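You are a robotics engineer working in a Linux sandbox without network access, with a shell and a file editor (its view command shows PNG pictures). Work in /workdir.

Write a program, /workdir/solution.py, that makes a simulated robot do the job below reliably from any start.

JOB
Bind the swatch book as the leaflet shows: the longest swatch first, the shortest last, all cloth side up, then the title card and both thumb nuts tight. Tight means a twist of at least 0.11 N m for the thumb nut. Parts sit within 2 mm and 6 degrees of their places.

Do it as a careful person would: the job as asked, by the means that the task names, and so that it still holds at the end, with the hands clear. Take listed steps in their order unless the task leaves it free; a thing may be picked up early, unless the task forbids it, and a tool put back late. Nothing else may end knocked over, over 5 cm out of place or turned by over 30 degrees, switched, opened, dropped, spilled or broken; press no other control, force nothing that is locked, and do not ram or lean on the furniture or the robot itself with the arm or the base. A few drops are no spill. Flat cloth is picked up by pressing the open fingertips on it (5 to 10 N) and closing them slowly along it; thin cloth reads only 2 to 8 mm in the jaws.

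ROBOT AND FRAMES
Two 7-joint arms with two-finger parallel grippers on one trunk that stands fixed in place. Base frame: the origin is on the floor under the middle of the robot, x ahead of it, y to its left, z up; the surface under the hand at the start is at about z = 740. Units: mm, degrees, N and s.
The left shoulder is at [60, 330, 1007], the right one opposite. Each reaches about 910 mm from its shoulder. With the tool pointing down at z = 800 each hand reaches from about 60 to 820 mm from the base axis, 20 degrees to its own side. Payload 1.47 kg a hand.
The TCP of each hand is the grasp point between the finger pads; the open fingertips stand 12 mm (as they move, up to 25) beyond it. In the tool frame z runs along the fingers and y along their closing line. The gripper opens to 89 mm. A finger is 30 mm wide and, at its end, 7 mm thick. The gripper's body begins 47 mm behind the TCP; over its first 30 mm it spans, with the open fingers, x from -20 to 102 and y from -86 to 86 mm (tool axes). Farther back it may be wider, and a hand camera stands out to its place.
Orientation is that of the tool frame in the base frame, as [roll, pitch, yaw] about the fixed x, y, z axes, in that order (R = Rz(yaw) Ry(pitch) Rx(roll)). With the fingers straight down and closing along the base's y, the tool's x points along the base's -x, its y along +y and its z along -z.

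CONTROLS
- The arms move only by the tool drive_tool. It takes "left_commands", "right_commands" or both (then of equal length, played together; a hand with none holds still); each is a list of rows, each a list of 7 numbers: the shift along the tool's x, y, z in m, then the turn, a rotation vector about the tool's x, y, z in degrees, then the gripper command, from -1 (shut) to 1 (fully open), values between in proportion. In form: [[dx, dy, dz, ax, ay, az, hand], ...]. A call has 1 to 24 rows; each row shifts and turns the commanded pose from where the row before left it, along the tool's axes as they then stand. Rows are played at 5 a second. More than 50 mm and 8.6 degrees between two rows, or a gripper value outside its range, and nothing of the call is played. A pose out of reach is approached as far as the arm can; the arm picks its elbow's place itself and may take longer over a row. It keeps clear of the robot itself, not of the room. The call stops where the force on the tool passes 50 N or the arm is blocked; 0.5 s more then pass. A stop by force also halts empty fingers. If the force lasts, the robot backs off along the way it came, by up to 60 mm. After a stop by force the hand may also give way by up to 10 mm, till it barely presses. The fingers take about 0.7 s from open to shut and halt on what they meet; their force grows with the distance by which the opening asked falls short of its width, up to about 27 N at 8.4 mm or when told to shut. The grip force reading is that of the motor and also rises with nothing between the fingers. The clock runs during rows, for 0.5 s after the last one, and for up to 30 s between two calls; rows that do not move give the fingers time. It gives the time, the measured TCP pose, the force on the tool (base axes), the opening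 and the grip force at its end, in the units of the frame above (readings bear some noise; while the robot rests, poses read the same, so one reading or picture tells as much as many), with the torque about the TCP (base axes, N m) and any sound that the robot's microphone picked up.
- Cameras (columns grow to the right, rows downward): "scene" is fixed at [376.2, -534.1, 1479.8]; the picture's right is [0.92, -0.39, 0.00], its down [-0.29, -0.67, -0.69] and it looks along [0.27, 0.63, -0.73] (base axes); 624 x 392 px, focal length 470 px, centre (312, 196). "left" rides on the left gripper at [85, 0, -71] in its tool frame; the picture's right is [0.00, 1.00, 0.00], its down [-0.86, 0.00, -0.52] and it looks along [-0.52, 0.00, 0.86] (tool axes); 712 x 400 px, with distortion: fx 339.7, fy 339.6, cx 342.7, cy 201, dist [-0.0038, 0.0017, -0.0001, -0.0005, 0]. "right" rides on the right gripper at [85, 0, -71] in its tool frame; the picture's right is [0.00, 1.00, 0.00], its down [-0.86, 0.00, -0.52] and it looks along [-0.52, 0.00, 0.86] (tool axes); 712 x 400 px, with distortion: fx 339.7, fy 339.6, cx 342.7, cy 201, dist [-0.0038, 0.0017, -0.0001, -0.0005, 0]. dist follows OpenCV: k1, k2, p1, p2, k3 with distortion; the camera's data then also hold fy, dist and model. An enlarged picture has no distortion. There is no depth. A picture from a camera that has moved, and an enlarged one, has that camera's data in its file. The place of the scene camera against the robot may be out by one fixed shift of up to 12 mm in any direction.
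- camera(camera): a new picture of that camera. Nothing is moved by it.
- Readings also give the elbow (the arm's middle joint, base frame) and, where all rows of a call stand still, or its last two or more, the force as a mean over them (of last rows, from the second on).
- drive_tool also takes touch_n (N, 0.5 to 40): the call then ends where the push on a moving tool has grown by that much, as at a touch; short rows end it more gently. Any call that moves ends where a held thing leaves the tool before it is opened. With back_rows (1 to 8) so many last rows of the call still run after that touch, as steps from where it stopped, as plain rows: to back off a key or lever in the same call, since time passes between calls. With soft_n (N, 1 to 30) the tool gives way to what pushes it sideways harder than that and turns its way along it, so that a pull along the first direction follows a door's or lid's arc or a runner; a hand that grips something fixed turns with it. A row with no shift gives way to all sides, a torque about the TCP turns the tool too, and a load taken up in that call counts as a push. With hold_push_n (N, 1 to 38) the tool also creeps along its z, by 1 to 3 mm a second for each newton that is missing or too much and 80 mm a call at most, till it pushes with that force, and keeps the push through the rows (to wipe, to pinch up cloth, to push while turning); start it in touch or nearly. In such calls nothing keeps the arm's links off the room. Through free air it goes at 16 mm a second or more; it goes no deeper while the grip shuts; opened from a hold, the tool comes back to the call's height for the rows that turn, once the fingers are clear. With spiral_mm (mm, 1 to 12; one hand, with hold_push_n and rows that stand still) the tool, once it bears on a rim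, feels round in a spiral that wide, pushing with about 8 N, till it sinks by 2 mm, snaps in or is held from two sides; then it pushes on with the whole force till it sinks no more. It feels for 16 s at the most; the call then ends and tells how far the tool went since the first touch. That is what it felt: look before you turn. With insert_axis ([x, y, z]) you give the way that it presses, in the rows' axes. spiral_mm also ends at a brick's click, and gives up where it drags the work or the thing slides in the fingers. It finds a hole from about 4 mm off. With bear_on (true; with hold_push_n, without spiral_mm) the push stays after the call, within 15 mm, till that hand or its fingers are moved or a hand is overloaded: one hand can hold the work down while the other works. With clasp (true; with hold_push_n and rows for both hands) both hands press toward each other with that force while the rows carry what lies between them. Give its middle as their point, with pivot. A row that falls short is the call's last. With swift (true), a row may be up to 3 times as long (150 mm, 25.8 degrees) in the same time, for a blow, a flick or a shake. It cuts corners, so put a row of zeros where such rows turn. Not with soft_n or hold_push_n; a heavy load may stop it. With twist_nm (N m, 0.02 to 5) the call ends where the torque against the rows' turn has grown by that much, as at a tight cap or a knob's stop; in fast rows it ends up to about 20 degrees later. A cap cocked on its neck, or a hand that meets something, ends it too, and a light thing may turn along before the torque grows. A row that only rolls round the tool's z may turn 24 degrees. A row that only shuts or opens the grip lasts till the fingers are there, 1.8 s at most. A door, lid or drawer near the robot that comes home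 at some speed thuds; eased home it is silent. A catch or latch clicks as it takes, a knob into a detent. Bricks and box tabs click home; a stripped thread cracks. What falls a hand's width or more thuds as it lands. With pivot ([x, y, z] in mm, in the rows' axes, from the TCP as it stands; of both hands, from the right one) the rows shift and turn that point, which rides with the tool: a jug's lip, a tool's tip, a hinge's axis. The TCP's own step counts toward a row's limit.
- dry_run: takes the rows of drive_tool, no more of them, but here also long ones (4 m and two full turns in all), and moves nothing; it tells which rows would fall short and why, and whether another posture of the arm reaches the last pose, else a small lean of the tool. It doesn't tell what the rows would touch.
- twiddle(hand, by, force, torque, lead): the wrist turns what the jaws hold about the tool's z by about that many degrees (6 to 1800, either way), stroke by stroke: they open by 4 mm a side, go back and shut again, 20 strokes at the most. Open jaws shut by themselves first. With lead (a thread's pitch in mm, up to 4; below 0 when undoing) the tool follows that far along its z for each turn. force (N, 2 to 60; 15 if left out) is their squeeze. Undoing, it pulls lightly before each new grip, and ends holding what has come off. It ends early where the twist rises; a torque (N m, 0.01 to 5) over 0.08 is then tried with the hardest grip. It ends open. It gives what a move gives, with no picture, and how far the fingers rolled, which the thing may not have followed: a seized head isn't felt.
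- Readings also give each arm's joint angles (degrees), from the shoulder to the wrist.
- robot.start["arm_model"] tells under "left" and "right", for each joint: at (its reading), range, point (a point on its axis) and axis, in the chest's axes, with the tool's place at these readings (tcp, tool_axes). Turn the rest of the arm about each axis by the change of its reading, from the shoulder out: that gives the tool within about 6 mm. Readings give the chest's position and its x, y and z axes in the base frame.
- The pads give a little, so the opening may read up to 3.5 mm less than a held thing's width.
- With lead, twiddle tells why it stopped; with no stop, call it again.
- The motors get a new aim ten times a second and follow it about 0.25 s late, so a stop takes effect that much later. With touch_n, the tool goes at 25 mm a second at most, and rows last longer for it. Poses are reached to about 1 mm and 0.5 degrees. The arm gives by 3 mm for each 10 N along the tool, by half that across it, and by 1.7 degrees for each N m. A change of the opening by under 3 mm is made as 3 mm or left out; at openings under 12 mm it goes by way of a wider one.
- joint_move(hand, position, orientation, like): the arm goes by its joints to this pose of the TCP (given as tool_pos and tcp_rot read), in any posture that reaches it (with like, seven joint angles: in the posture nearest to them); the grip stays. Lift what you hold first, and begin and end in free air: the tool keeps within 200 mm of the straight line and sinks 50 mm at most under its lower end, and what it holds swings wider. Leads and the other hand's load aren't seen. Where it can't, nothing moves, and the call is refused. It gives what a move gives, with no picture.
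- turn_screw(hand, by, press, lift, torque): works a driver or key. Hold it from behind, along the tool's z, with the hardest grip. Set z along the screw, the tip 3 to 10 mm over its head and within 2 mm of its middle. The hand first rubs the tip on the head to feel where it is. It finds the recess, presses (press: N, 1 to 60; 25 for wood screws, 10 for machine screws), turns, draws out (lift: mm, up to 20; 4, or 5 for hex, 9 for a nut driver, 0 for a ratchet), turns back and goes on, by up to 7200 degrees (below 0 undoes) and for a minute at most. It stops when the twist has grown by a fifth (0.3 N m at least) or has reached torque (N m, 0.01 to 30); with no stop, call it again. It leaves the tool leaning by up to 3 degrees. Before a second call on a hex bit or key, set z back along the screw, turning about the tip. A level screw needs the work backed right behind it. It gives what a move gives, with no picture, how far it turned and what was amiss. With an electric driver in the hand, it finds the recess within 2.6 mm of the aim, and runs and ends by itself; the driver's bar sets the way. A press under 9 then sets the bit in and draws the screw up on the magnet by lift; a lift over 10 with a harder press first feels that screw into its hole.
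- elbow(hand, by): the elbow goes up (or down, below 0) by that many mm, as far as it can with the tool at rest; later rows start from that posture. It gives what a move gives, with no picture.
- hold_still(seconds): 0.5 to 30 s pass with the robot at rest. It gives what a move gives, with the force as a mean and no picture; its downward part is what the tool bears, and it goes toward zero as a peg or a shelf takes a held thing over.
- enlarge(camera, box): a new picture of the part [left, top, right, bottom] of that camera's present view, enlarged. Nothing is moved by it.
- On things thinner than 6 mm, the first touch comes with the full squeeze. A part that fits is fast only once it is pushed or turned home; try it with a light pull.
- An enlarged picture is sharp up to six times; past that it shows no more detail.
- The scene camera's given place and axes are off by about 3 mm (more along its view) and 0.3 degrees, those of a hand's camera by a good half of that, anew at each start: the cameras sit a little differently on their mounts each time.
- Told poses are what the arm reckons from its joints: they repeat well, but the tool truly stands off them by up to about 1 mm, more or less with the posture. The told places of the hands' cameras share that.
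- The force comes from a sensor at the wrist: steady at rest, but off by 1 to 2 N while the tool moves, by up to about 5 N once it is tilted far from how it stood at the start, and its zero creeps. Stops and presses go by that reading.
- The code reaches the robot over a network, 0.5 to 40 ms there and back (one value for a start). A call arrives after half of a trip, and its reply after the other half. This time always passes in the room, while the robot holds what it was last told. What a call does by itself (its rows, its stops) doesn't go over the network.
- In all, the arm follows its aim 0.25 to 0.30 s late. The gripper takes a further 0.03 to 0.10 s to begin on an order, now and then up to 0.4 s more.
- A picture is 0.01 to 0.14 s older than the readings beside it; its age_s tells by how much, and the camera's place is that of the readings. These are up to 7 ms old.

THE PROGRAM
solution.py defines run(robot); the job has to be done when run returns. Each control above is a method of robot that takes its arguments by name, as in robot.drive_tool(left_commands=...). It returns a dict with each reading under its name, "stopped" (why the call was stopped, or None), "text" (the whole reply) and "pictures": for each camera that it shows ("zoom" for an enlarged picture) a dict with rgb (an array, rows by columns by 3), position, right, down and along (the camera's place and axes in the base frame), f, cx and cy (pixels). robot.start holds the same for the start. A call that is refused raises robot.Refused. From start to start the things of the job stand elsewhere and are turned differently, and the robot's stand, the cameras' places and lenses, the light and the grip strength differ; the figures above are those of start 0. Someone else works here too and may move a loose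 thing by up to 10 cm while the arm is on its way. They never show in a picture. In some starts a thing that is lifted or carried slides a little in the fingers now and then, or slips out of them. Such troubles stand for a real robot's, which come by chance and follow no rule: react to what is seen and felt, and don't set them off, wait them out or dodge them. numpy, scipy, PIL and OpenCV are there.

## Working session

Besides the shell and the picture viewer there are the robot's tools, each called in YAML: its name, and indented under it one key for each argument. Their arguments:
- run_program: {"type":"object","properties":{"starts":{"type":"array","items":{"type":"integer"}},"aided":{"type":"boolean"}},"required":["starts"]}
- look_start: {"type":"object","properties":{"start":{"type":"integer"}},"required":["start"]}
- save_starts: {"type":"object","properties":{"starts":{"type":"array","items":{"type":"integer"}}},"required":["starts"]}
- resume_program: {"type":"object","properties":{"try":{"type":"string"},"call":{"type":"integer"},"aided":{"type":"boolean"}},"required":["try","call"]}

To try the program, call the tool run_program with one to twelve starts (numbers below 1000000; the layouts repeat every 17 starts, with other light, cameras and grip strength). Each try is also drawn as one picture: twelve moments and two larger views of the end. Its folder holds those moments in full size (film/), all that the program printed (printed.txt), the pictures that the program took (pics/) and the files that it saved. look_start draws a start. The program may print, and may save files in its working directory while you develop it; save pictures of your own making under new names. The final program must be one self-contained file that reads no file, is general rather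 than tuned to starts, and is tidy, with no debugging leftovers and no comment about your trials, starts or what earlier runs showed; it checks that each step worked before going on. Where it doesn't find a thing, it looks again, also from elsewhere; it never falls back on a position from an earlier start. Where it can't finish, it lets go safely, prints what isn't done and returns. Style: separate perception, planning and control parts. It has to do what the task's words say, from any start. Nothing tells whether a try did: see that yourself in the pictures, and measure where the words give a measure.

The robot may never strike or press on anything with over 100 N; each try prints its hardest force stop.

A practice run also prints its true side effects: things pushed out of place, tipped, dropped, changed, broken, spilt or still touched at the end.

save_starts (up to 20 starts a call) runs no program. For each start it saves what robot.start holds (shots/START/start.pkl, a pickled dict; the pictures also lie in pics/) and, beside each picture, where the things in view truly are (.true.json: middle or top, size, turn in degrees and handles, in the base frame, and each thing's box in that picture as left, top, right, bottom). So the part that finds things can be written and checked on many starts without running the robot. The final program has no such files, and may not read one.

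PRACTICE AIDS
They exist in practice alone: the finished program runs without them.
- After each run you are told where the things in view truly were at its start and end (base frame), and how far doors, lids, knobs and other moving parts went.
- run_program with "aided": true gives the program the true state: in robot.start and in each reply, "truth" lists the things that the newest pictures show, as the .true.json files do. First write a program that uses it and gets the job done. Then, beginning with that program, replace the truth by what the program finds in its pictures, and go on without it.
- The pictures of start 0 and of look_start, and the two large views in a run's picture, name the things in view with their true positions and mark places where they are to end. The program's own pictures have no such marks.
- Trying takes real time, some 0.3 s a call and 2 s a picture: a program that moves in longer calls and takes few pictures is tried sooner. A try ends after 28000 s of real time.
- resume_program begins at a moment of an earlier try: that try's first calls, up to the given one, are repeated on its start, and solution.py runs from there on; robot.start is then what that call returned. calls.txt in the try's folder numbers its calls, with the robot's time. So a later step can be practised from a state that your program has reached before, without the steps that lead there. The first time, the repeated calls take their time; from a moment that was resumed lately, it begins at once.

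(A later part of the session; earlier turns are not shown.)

run_program:
  starts: [0]

```text
start 0: the program ran to its end; ended at 10 s after 16 calls; force stops 0; side effects: none; picture: runs/004_start0/film.png
truly, at the start (base frame, mm): red swatch middle [634.0, -68.0, 758.0], turned -88.0 degrees; green swatch middle [642.0, 426.0, 758.0], turned -91.0 degrees; cream swatch middle [640.0, 244.0, 758.0], turned -89.0 degrees; blue swatch middle [628.0, -247.0, 758.0], turned -88.0 degrees; yellow swatch middle [626.0, 25.0, 758.0], turned -91.0 degrees; purple swatch middle [624.0, 514.0, 758.0], turned -89.0 degrees; teal swatch middle [622.0, -157.0, 758.0], turned -88.0 degrees; orange swatch middle [575.0, 335.0, 758.0], turned -91.0 degrees; pink swatch middle [713.0, 334.0, 758.0], turned -89.0 degrees; title card middle [762.0, 24.0, 758.0], turned -90.0 degrees; thumb nut middle [750.0, -123.0, 756.0], turned -96.0 degrees; thumb nut middle [765.0, -22.0, 756.0], turned 91.0 degrees; book back middle [628.0, 134.0, 770.0], turned -90.0 degrees; swatch work board middle [659.0, 134.0, 748.0], turned -90.0 degrees
truly, at the end (base frame, mm): red swatch middle [634.0, -68.0, 758.0], turned -88.0 degrees; green swatch middle [642.0, 426.0, 758.0], turned -91.0 degrees; cream swatch middle [640.0, 244.0, 758.0], turned -89.0 degrees; blue swatch middle [628.0, -247.0, 758.0], turned -88.0 degrees; yellow swatch middle [626.0, 25.0, 758.0], turned -91.0 degrees; purple swatch middle [624.0, 514.0, 758.0], turned -89.0 degrees; teal swatch middle [622.0, -157.0, 758.0], turned -88.0 degrees; orange swatch middle [575.0, 335.0, 758.0], turned -91.0 degrees; pink swatch middle [713.0, 334.0, 758.0], turned -89.0 degrees; title card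 middle [762.0, 24.0, 758.0], turned -90.0 degrees; thumb nut middle [750.0, -123.0, 756.0], turned -96.0 degrees; thumb nut middle [765.0, -22.0, 756.0], turned 91.0 degrees; swatch work board middle [659.0, 134.0, 748.0], turned -90.0 degrees; book back middle [628.0, 134.0, 770.0], turned -90.0 degrees; swatch book leaflet middle [932.0, 146.0, 873.0], turned -91.0 degrees
1.70 times; it has an f, cx and cy of its own {'position': array([ 376.2, -534.1, 1479.8]), 'right': array([ 0.919 , -0.3943,  0.    ]), 'down': array([-0.2864, -0.6674, -0.6874]), 'along': array([ 0.2711,  0.6317, -0.7263]), 'f': 800.6, 'cx': 102.4, 'cy': 334.1, 'age_s': 0.094, 'rgb': (392, 624, 3)}
[640.0, 132.7, 1000.5] [179.9, 40.0, -179.9] [34.2, 6.4, -14.8, 119.0, -34.7, 20.1, -130.6] None
0.99 times; it has an f, cx and cy of its own {'position': array([530.1, 132.5, 999.7]), 'right': array([-0.0029,  1.    ,  0.0012]), 'down': array([ 3.251e-01, -2.000e-04,  9.456e-01]), 'along': array([ 0.9456,  0.0032, -0.3251]), 'f': 336.8, 'cx': 348.4, 'cy': 199.7, 'age_s': 0.07, 'rgb': (398, 712, 3)}
[720.4, 134.5, 860.7] [-179.9, 30.0, 180.0] [22.9, 33.5, -6.6, 100.4, -16.9, 18.4, -147.0] None
[679.7, 133.9, 829.3] [-179.8, 0.2, 179.7] [13.6, 43.4, 5.5, 77.5, -4.2, 59.1, -160.5] None
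[680.2, 243.3, 809.7] [179.9, -0.3, -179.9] [5.4, 40.3, 3.4, 85.9, -2.8, 54.2, -170.3] None
[740.2, 2.1, 809.4] [-179.9, 30.2, 179.9] [34.3, 51.9, -9.3, 77.0, -16.9, 25.9, -136.3] None
```

View /workdir/runs/004_start0/pics/005_zoom.png

```text
The path /workdir/runs/004_start0/pics/005_zoom.png does not exist. Please provide a valid path.
```

View /workdir/runs/004_start0/pics/007_left.png

```text
The path /workdir/runs/004_start0/pics/007_left.png does not exist. Please provide a valid path.
```

View /workdir/runs/004_start0/pics/010_left.png

```text
The path /workdir/runs/004_start0/pics/010_left.png does not exist. Please provide a valid path.
```

View /workdir/runs/004_start0/pics/011_zoom.png

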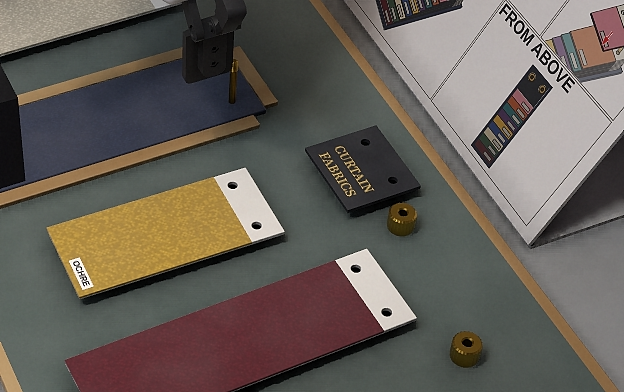

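View /workdir/runs/004_start0/pics/012_zoom.png

```text
The path /workdir/runs/004_start0/pics/012_zoom.png does not exist. Please provide a valid path.
```

View /workdir/runs/004_start0/pics/014_left.png

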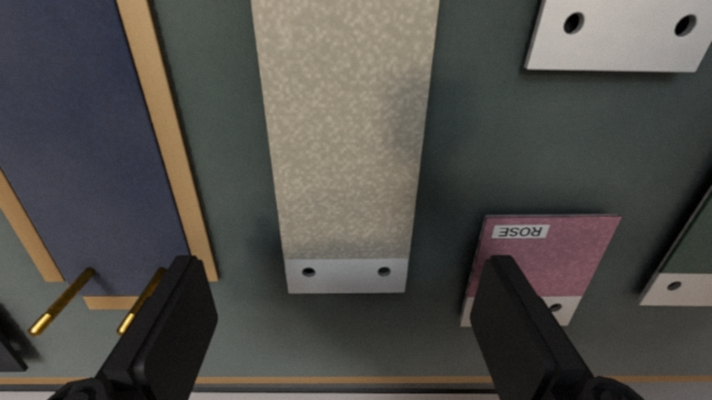

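View /workdir/runs/004_start0/pics/016_left.png

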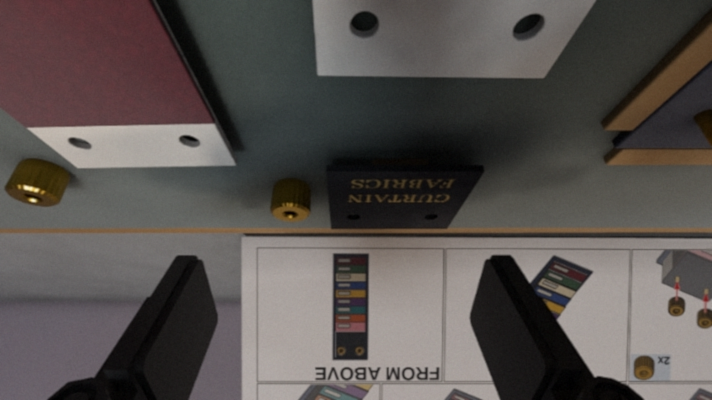

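View /workdir/runs/004_start0/film.png

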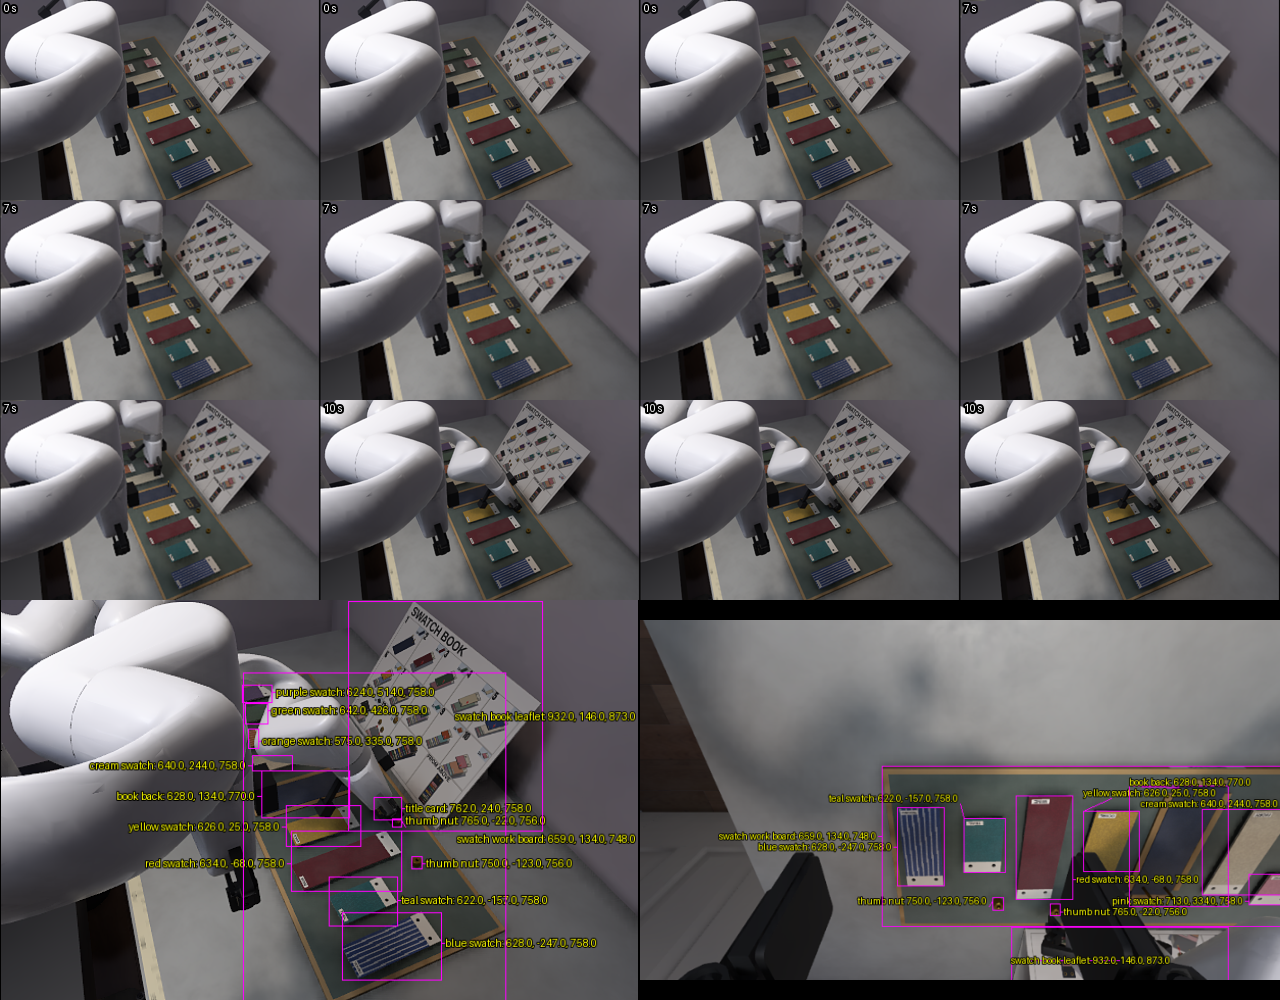

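```bash
cd /workdir; ls runs/004_start0/pics/*.png; python3 -c "
import cv2,glob,numpy as np
fs=sorted(glob.glob('runs/004_start0/pics/*.png'))
ims=[cv2.imread(f) for f in fs if any(k in f for k in ['004_z','006_l','007_z','009_l','010_z','017_z'])]
print(len(ims))
ims=[cv2.resize(i[::-1,::-1],(712,400)) for i in ims]
while len(ims)<6: ims.append(ims[0]*0)
cv2.imwrite('pics/m.png',np.vstack([np.hstack(ims[i:i+2]) for i in (0,2,4)]))
"
```

```text
runs/004_start0/pics/000_left.png
runs/004_start0/pics/000_right.png
runs/004_start0/pics/000_scene.png
runs/004_start0/pics/001_zoom.png
runs/004_start0/pics/003_left.png
runs/004_start0/pics/004_zoom.png
runs/004_start0/pics/006_left.png
runs/004_start0/pics/007_zoom.png
runs/004_start0/pics/009_left.png
runs/004_start0/pics/010_zoom.png
runs/004_start0/pics/011_zoom.png
runs/004_start0/pics/014_left.png
runs/004_start0/pics/016_left.png
runs/004_start0/pics/017_zoom.png
6
```

View /workdir/pics/m.png

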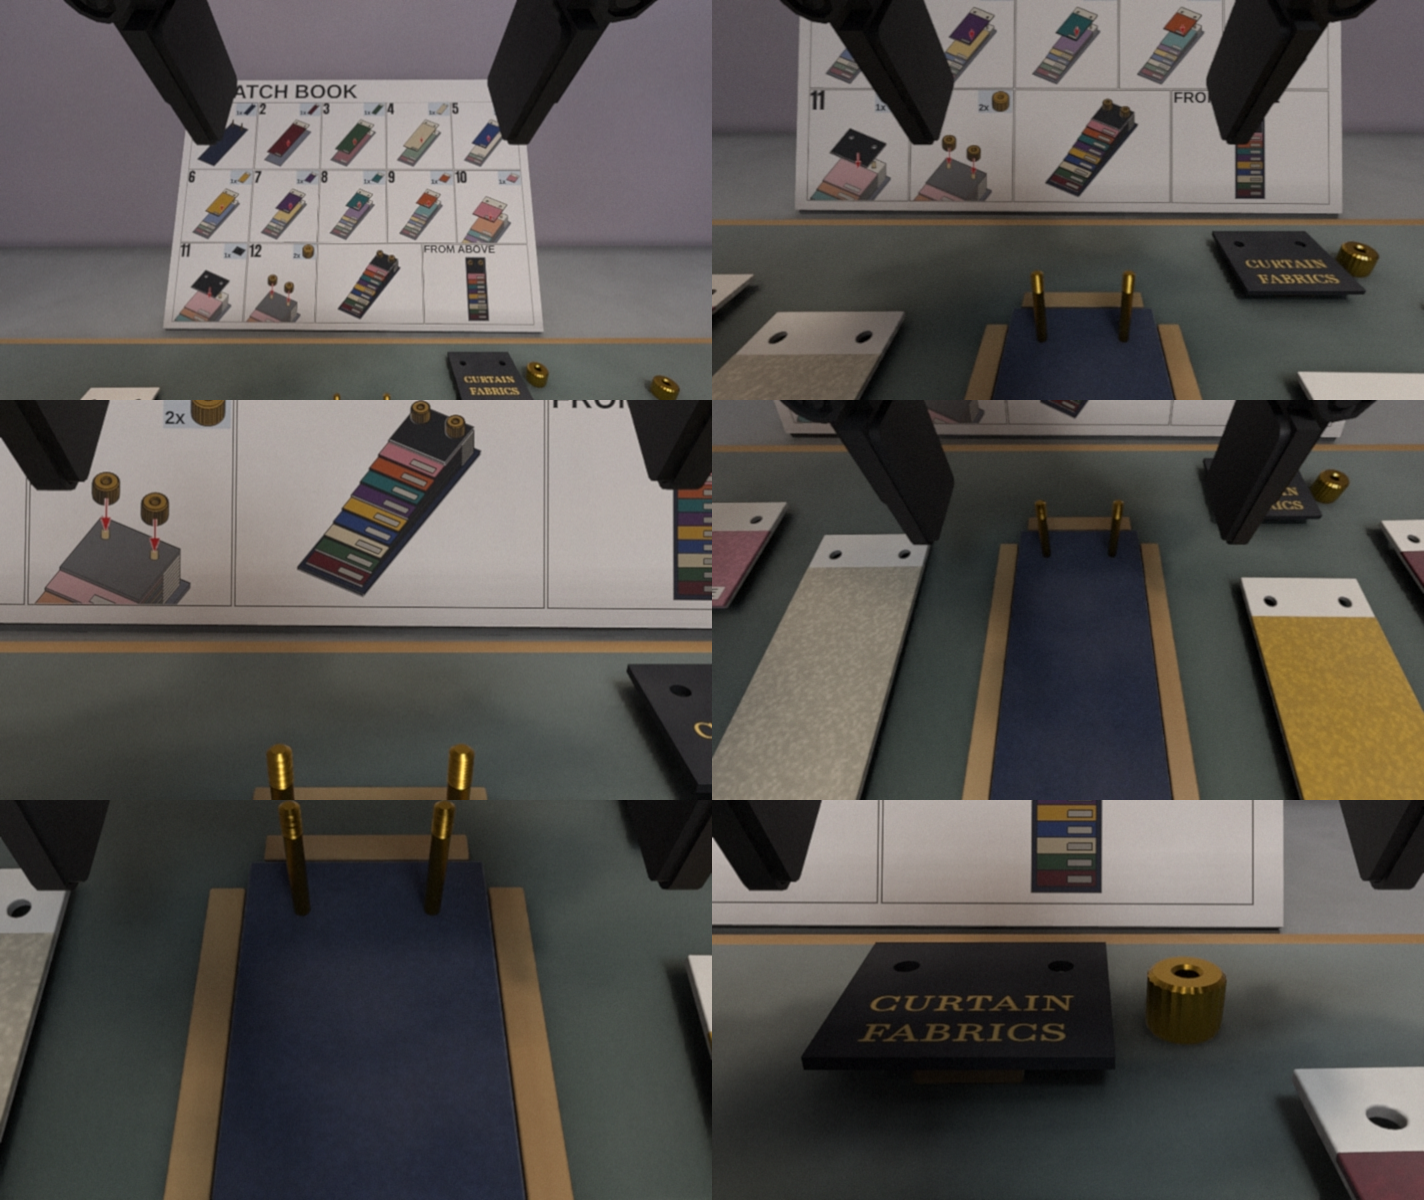

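```bash
cd /workdir; python3 -c "
import cv2,glob,numpy as np
ims=[cv2.resize(cv2.imread(f'shots/{i}/pics/000_scene.png'),(468,294),interpolation=cv2.INTER_AREA) for i in range(1,17)]
cv2.imwrite('pics/m.png',np.vstack([np.hstack(ims[i:i+4]) for i in range(0,16,4)]))
ims=[cv2.resize(cv2.imread(f'shots/{i}/pics/000_right.png')[::-1,::-1],(480,270),interpolation=cv2.INTER_AREA) for i in range(1,17)]
cv2.imwrite('pics/m2.png',np.vstack([np.hstack(ims[i:i+4]) for i in range(0,16,4)]))
"
```

```text
(no output)
```

View /workdir/pics/m.png

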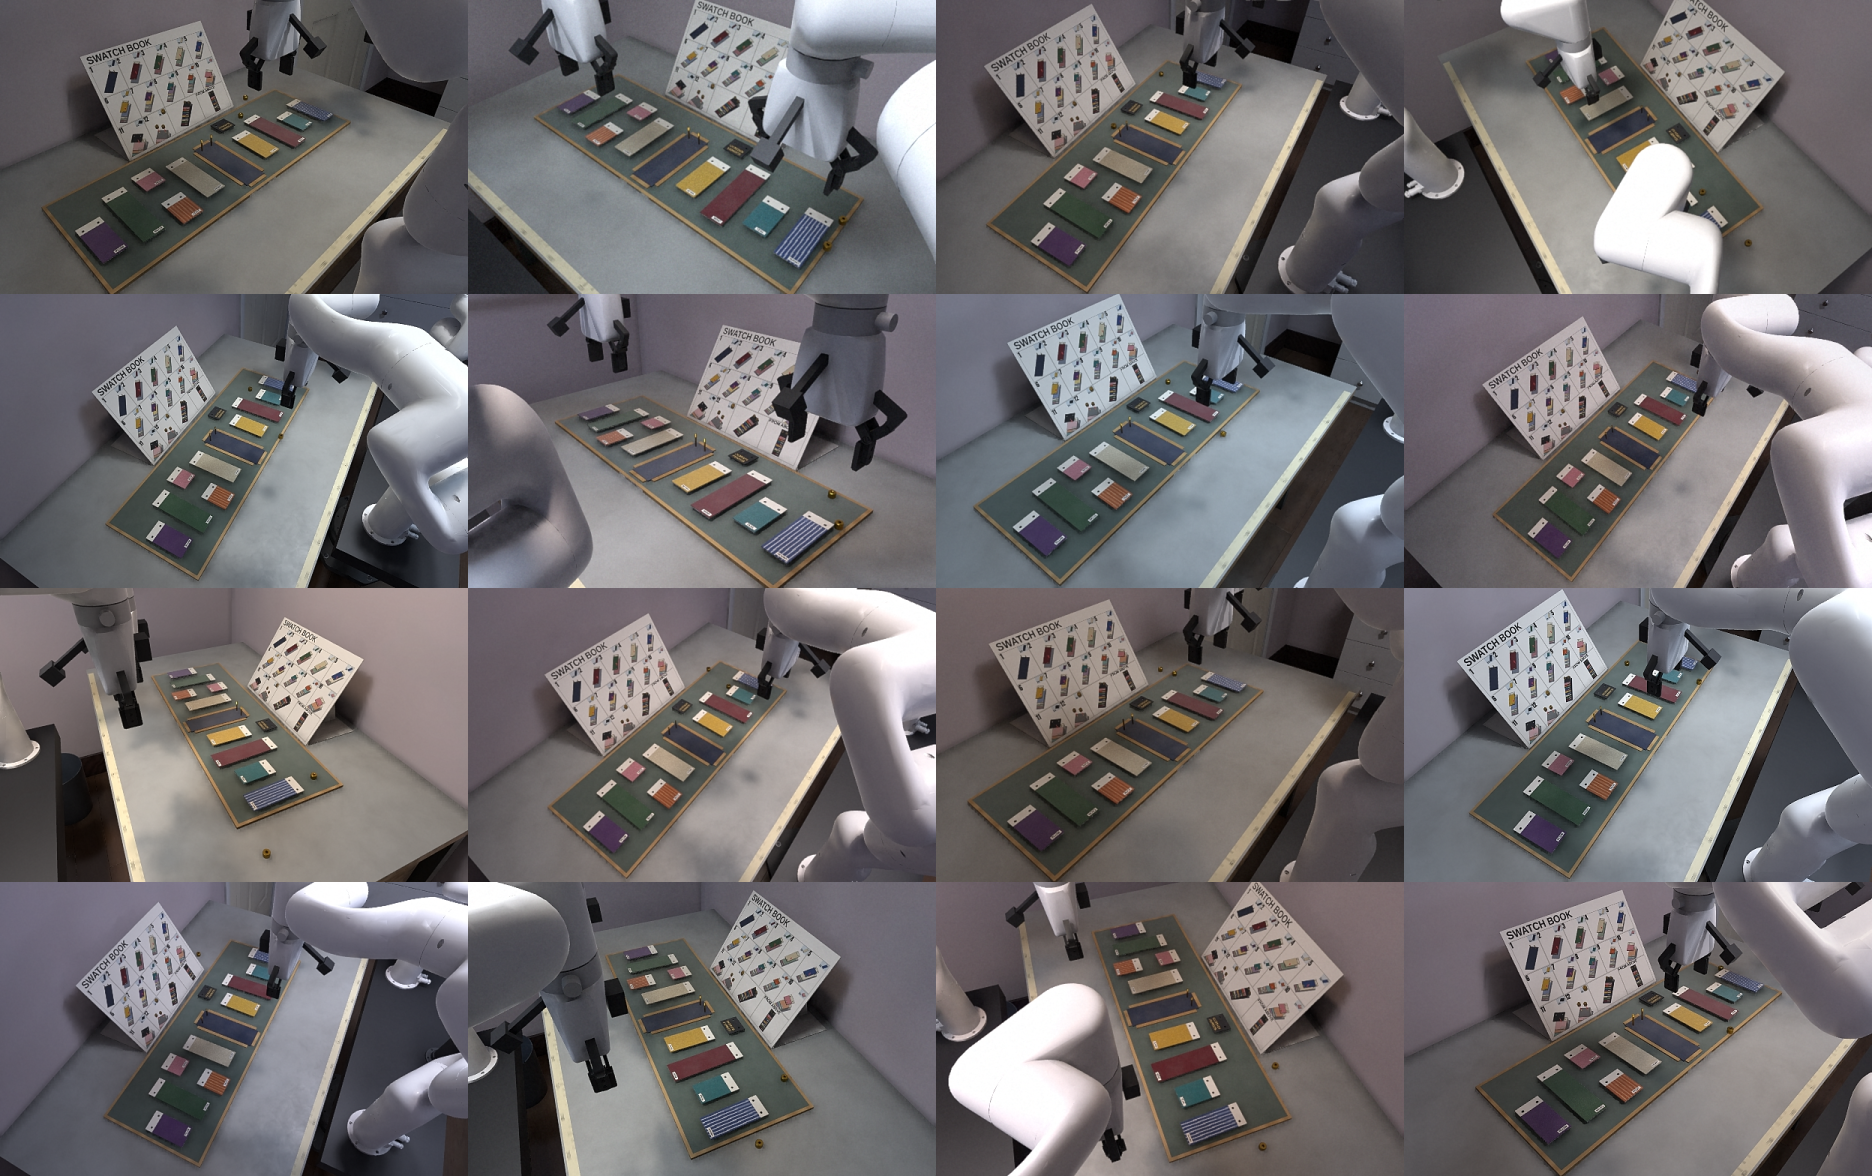

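View /workdir/pics/m2.png

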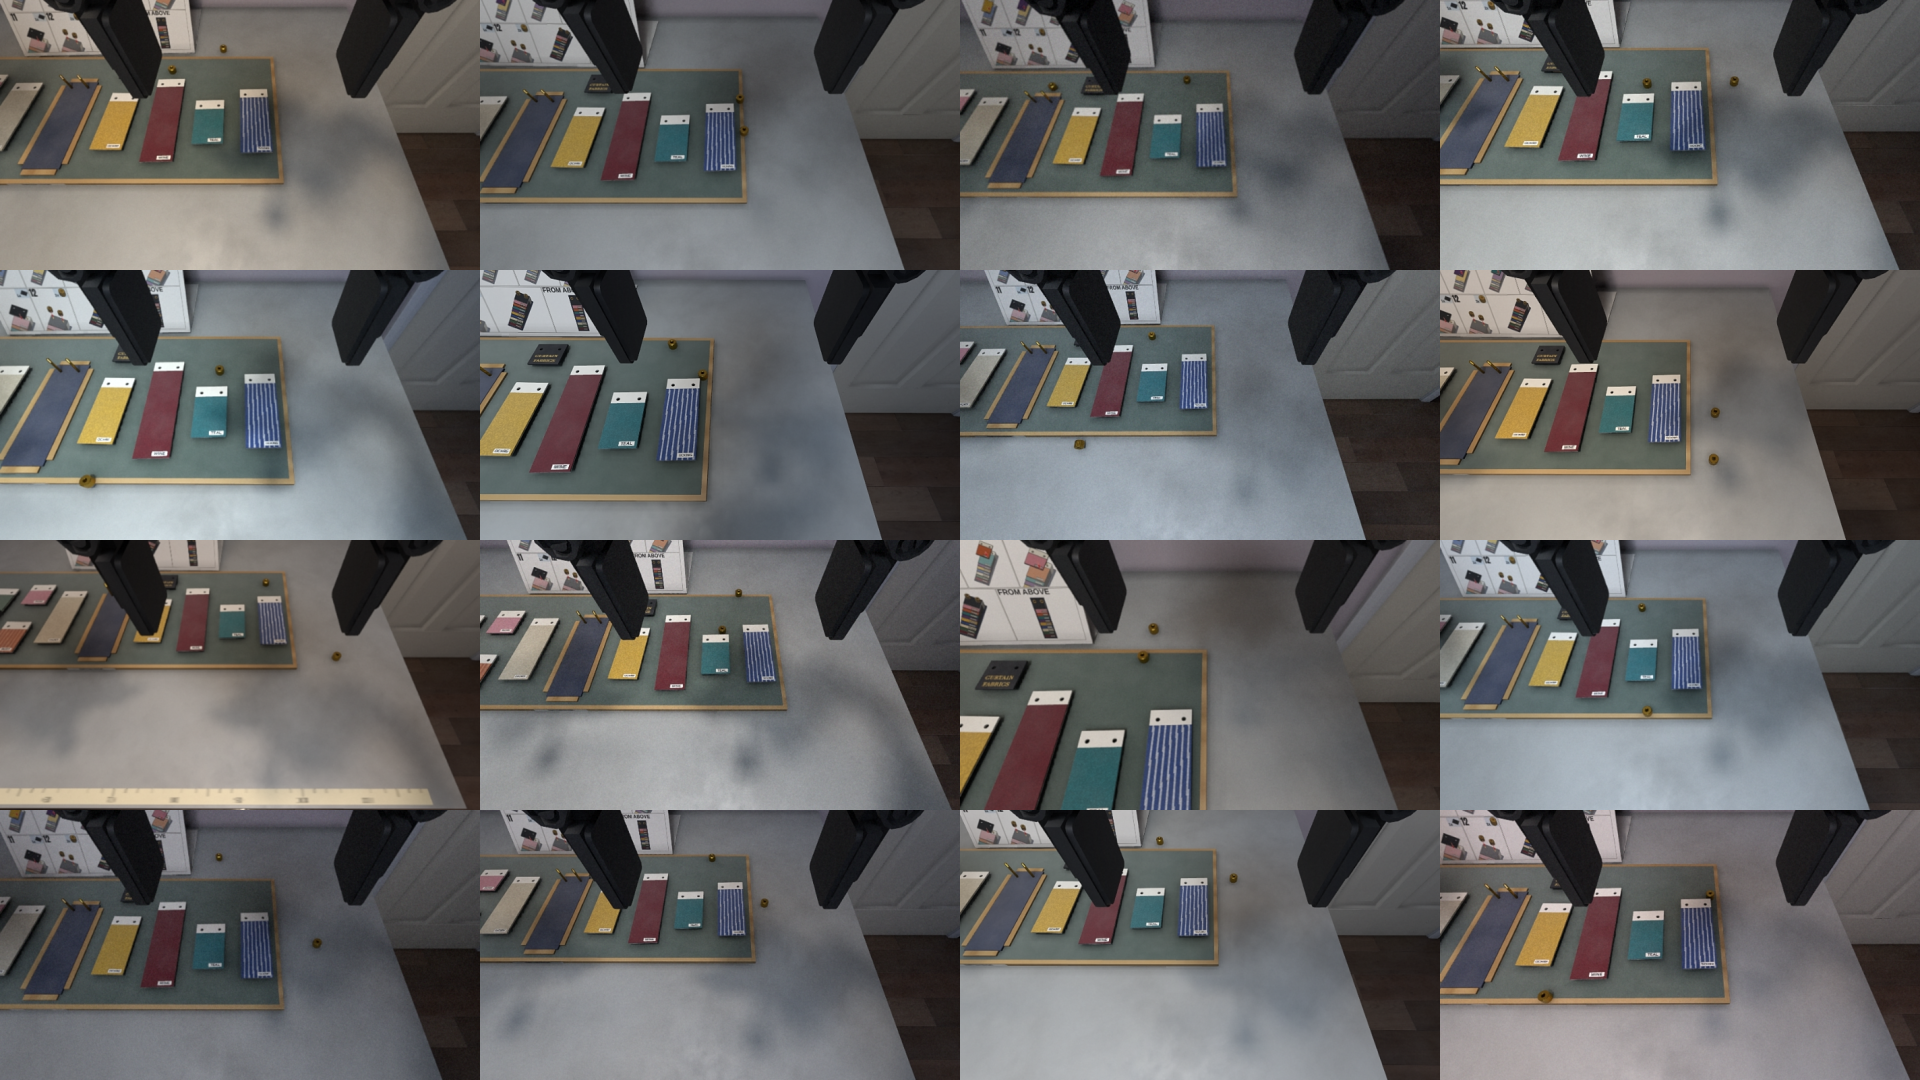

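```bash
cd /workdir; cat > dev/base.py <<'EOF'
import numpy as np, pickle
from scipy.spatial.transform import Rotation as Rot
def Rt(pitch=0,yaw=0,spin=180):
    return (Rot.from_euler('z',yaw,degrees=True)*Rot.from_euler('y',-pitch,degrees=True)*Rot.from_euler('z',spin,degrees=True)).as_matrix()@np.diag([-1.,1,-1])
def G(w): return float(np.clip(w/88.9*2-1,-1,1))
class B:
    def __init__(s,robot):
        s.robot=robot; s.r=robot.start; s.g={'left':1,'right':1}; s.log=[]
    def pose(s,h): return np.array(s.r[h+'_tool_pos']), Rot.from_euler('xyz',s.r[h+'_tcp_rot'],degrees=True).as_matrix()
    def show(s,h,tag=''):
        r=s.r; print(tag,r['time_s'],r[h+'_tool_pos'],r[h+'_tcp_rot'],'F',r[h+'_force'],'T',r[h+'_ft_torque'],'w',r[h+'_width'],r[h+'_finger_force'],'q',r[h+'_joint angles'],r['stopped'],[l for l in r['text'].split('\n') if not l.startswith(('left_','right_','chest','time_s','left joints','right joints','truth'))])
    def rows(s,h,rows,**kw):
        for i in range(0,len(rows),24):
            s.r=s.robot.drive_tool(**{h+'_commands':rows[i:i+24]},**kw)
            if s.r['stopped']: break
    def goto(s,h,p,R=None,w=None,step=40,wait=0,tag='goto',**kw):
        p0,R0=s.pose(h); p=np.array(p,float)
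        if R is None: R=R0
        if w is not None: s.g[h]=G(w)
        rv=Rot.from_matrix(R0.T@R).as_rotvec(degrees=True)
        n=int(max(np.ceil(np.linalg.norm(p-p0)/step),np.ceil(np.linalg.norm(rv)/8),1))
        rows=[];Rc=R0
        for i in range(n):
            rows.append([float(v) for v in list(Rc.T@(p-p0)/n/1000)+list(rv/n)+[s.g[h]]]); Rc=Rc@Rot.from_rotvec(rv/n,degrees=True).as_matrix()
        s.rows(h,rows+[[0]*6+[s.g[h]]]*wait,**kw); s.show(h,tag+' '+str(np.round(p,1)))
    def roll(s,h,a):
        n=int(np.ceil(abs(a)/22)); s.rows(h,[[0,0,0,0,0,a/n,s.g[h]]]*n); s.show(h,'roll')
    def grip(s,h,w):
        s.g[h]=G(w); s.rows(h,[[0]*6+[s.g[h]]]*2); s.show(h,'grip %s'%w)
    def pic(s,h,box=None,tag=''):
        r=s.robot.camera(camera=h) if box is None else s.robot.enlarge(camera=h,box=[int(b) for b in box])
        p=list(r['pictures'].values())[0]; s.log.append((tag,p,{k:v for k,v in s.r.items() if k!='pictures'},r.get('truth'))); return p
    def zoom(s,h,P,mm,tag=''):
        p,R=s.pose(h); c=p+R@[85,0,-71]; ax=np.array([[0,1,0],[-.857,0,-.516],[-.516,0,.857]])@R.T
        d=ax@(np.array(P)-c); u,v=342.7+339.7*d[0]/d[2],201+339.7*d[1]/d[2]; w=max(60,339.7*mm/2/d[2]); hh=w*400/712
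        u=np.clip(u,w,712-w); v=np.clip(v,hh,400-hh)
        return s.pic(h,[u-w,v-hh,u+w,v+hh],tag)
    def save(s): pickle.dump(s.log,open('log.pkl','wb'))
EOF
cat > dev/e1.py <<'EOF'
def run(robot):
    b=B(robot); h='left'
    b.roll(h,-180)
    b.goto(h,[520,134,900],Rt(0))
    for i in range(2): b.rows(h,[[0]*6+[1]]); b.show(h,'zero')
    for i in range(3): b.goto(h,[520,134,900],Rt(0))
    for d in (0.2,0.2,0.2,-0.2,-0.2,-0.2,1,-1):
        b.rows(h,[[d/1000,0,0,0,0,0,1]]); b.show(h,'step %s'%d)
    b.goto(h,[420,200,800],Rt(0))
    for pitch,w in [(0,89),(0,75),(0,66),(0,58),(0,40),(0,28),(0,17),(0,0),(10,58),(20,58),(30,58),(45,58),(60,58),(-15,58)]:
        b.goto(h,[430,200,775],Rt(pitch),w=w,wait=3)
        b.goto(h,[430,200,740],Rt(pitch),step=1.5,touch_n=3,tag='TOUCH %d %d'%(pitch,w))
        b.r=robot.hold_still(seconds=0.5); b.show(h,'   REST')
        b.goto(h,[430,200,775],Rt(pitch))
    b.goto(h,[500,134,860],Rt(30),w=89)
    for pitch,p in [(30,[677,134,820]),(30,[650,134,820]),(30,[705,134,820]),(0,[715,134,830]),(0,[660,134,830]),(30,[677,170,820]),(30,[677,100,820])]:
        b.goto(h,p,Rt(pitch),wait=2); b.pic(h,tag='book'); b.zoom(h,[715,134,775],90,tag='posts')
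    for p in ([672,244,790],[672,244,830],[650,244,790]):
        b.goto(h,p,Rt(30),wait=2); b.pic(h,tag='cream'); b.zoom(h,[710,244,760],90,tag='creamz')
    b.goto(h,[650,244,830],Rt(30))
    for p in ([720,24,830],[720,24,790]):
        b.goto(h,p,Rt(30),wait=2); b.pic(h,tag='title'); b.zoom(h,[762,24,760],130,tag='titlez')
    b.zoom(h,[765,-22,756],50,tag='nut')
    b.save()
EOF
cat dev/base.py dev/e1.py > solution.py
```

```text
(no output)
```

run_program:
  starts: [0]
  aided: true

```text
start 0: the program ran to its end; ended at 121 s after 111 calls; force stops 0; side effects: none; picture: runs/005_start0/film.png
truly, at the start (base frame, mm): red swatch middle [634.0, -68.0, 758.0], turned -88.0 degrees; green swatch middle [642.0, 426.0, 758.0], turned -91.0 degrees; cream swatch middle [640.0, 244.0, 758.0], turned -89.0 degrees; blue swatch middle [628.0, -247.0, 758.0], turned -88.0 degrees; yellow swatch middle [626.0, 25.0, 758.0], turned -91.0 degrees; purple swatch middle [624.0, 514.0, 758.0], turned -89.0 degrees; teal swatch middle [622.0, -157.0, 758.0], turned -88.0 degrees; orange swatch middle [575.0, 335.0, 758.0], turned -91.0 degrees; pink swatch middle [713.0, 334.0, 758.0], turned -89.0 degrees; title card middle [762.0, 24.0, 758.0], turned -90.0 degrees; thumb nut middle [750.0, -123.0, 756.0], turned -96.0 degrees; thumb nut middle [765.0, -22.0, 756.0], turned 91.0 degrees; book back middle [628.0, 134.0, 770.0], turned -90.0 degrees; swatch work board middle [659.0, 134.0, 748.0], turned -90.0 degrees
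truly, at the end (base frame, mm): red swatch middle [634.0, -68.0, 758.0], turned -88.0 degrees; green swatch middle [642.0, 426.0, 758.0], turned -91.0 degrees; cream swatch middle [640.0, 244.0, 758.0], turned -89.0 degrees; blue swatch middle [628.0, -247.0, 758.0], turned -88.0 degrees; yellow swatch middle [626.0, 25.0, 758.0], turned -91.0 degrees; purple swatch middle [624.0, 514.0, 758.0], turned -89.0 degrees; teal swatch middle [622.0, -157.0, 758.0], turned -88.0 degrees; pink swatch middle [713.0, 334.0, 758.0], turned -89.0 degrees; title card middle [762.0, 24.0, 758.0], turned -90.0 degrees; thumb nut middle [750.0, -123.0, 756.0], turned -96.0 degrees; thumb nut middle [765.0, -22.0, 756.0], turned 91.0 degrees; swatch work board middle [659.0, 134.0, 748.0], turned -90.0 degrees; book back middle [628.0, 134.0, 770.0], turned -90.0 degrees; swatch book leaflet middle [932.0, 146.0, 873.0], turned -91.0 degrees
5.4, 9.9, 131.6, 2.6, 47.8, 15.4] None []
goto [500. 134. 860.] 101.0 [500.6, 134.8, 860.7] [-179.9, -30.0, 0.2] F [0.8, 1.0, 0.6] T [-0.13, 0.14, -0.08] w 88.8 0.1 q [16.7, 1.8, 5.6, 142.6, -56.3, 13.6, 75.3] None []
goto [677. 134. 820.] 103.0 [676.3, 133.6, 819.7] [-180.0, -30.0, -0.1] F [0.3, 0.9, 0.7] T [-0.12, 0.08, -0.08] w 88.8 0.0 q [10.3, 32.0, 6.7, 108.6, -47.5, 15.0, 58.6] None []
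goto [650. 134. 820.] 104.2 [649.9, 134.3, 819.8] [-180.0, -30.0, -0.1] F [0.6, 0.8, 0.5] T [-0.1, 0.1, -0.07] w 88.8 0.0 q [12.5, 28.2, 4.4, 114.3, -50.3, 12.9, 62.7] None []
goto [705. 134. 820.] 105.6 [705.3, 133.5, 819.5] [-180.0, -30.0, -0.1] F [0.5, 1.0, 0.7] T [-0.13, 0.11, -0.07] w 88.8 0.0 q [8.9, 36.3, 8.3, 101.9, -44.2, 17.3, 53.9] None []
goto [715. 134. 830.] 107.4 [714.7, 134.5, 830.4] [179.8, 0.0, 0.3] F [0.1, -0.1, 0.3] T [0.03, -0.01, 0.0] w 88.8 0.0 q [3.5, 54.1, 23.3, 61.9, -20.1, 67.5, 25.9] None []
goto [660. 134. 830.] 108.7 [660.3, 133.5, 829.8] [179.8, -0.1, -0.2] F [0.3, -0.1, 0.3] T [0.02, 0.03, 0.0] w 88.8 0.1 q [-1.5, 42.5, 26.6, 83.5, -20.6, 58.7, 29.5] None []
goto [677. 170. 820.] 110.5 [676.5, 169.7, 820.3] [-179.6, -29.8, 0.0] F [0.5, 0.9, 0.7] T [-0.13, 0.11, -0.07] w 88.8 0.1 q [6.0, 30.5, 7.4, 111.2, -47.2, 13.4, 55.3] None []
goto [677. 100. 820.] 111.9 [677.0, 99.8, 820.5] [179.7, -30.0, 0.1] F [0.6, 0.9, 0.6] T [-0.12, 0.12, -0.08] w 88.8 0.0 q [13.7, 33.7, 6.9, 105.3, -47.0, 17.5, 60.9] None []
goto [672. 244. 790.] 113.7 [672.1, 244.7, 789.7] [-179.7, -30.3, -0.2] F [0.5, 1.0, 1.0] T [-0.14, 0.13, -0.09] w 88.8 0.1 q [-0.3, 32.2, 3.8, 115.1, -53.8, 4.2, 55.1] None []
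goto [672. 244. 830.] 115.1 [671.3, 243.9, 830.1] [179.7, -30.0, 0.1] F [0.7, 1.0, 0.6] T [-0.14, 0.14, -0.09] w 88.8 0.0 q [-7.3, 27.0, 12.7, 116.9, -46.3, 9.3, 46.6] None []
goto [650. 244. 790.] 116.5 [650.1, 244.3, 790.3] [180.0, -29.7, 0.0] F [0.6, 1.0, 0.9] T [-0.14, 0.14, -0.09] w 88.8 0.1 q [1.2, 29.2, 1.8, 119.6, -55.0, 2.6, 57.0] None []
goto [650. 244. 830.] 117.2 [649.9, 244.5, 829.7] [-179.7, -30.1, -0.1] F [0.2, 0.9, 0.6] T [-0.11, 0.06, -0.04] w 88.8 0.1 q [-4.8, 23.7, 9.6, 121.5, -48.6, 7.4, 49.7] None []
goto [720.  24. 830.] 119.4 [720.8, 23.0, 830.6] [179.7, -29.7, 0.2] F [0.5, 0.9, 0.7] T [-0.12, 0.12, -0.07] w 88.8 0.0 q [16.7, 45.3, 13.0, 84.1, -43.8, 30.3, 58.2] None []
goto [720.  24. 790.] 120.8 [719.9, 23.9, 789.6] [-179.9, -30.2, 0.0] F [0.5, 0.9, 0.9] T [-0.12, 0.13, -0.07] w 88.8 0.2 q [18.8, 49.1, 9.5, 84.0, -46.7, 26.1, 62.2] None []
```

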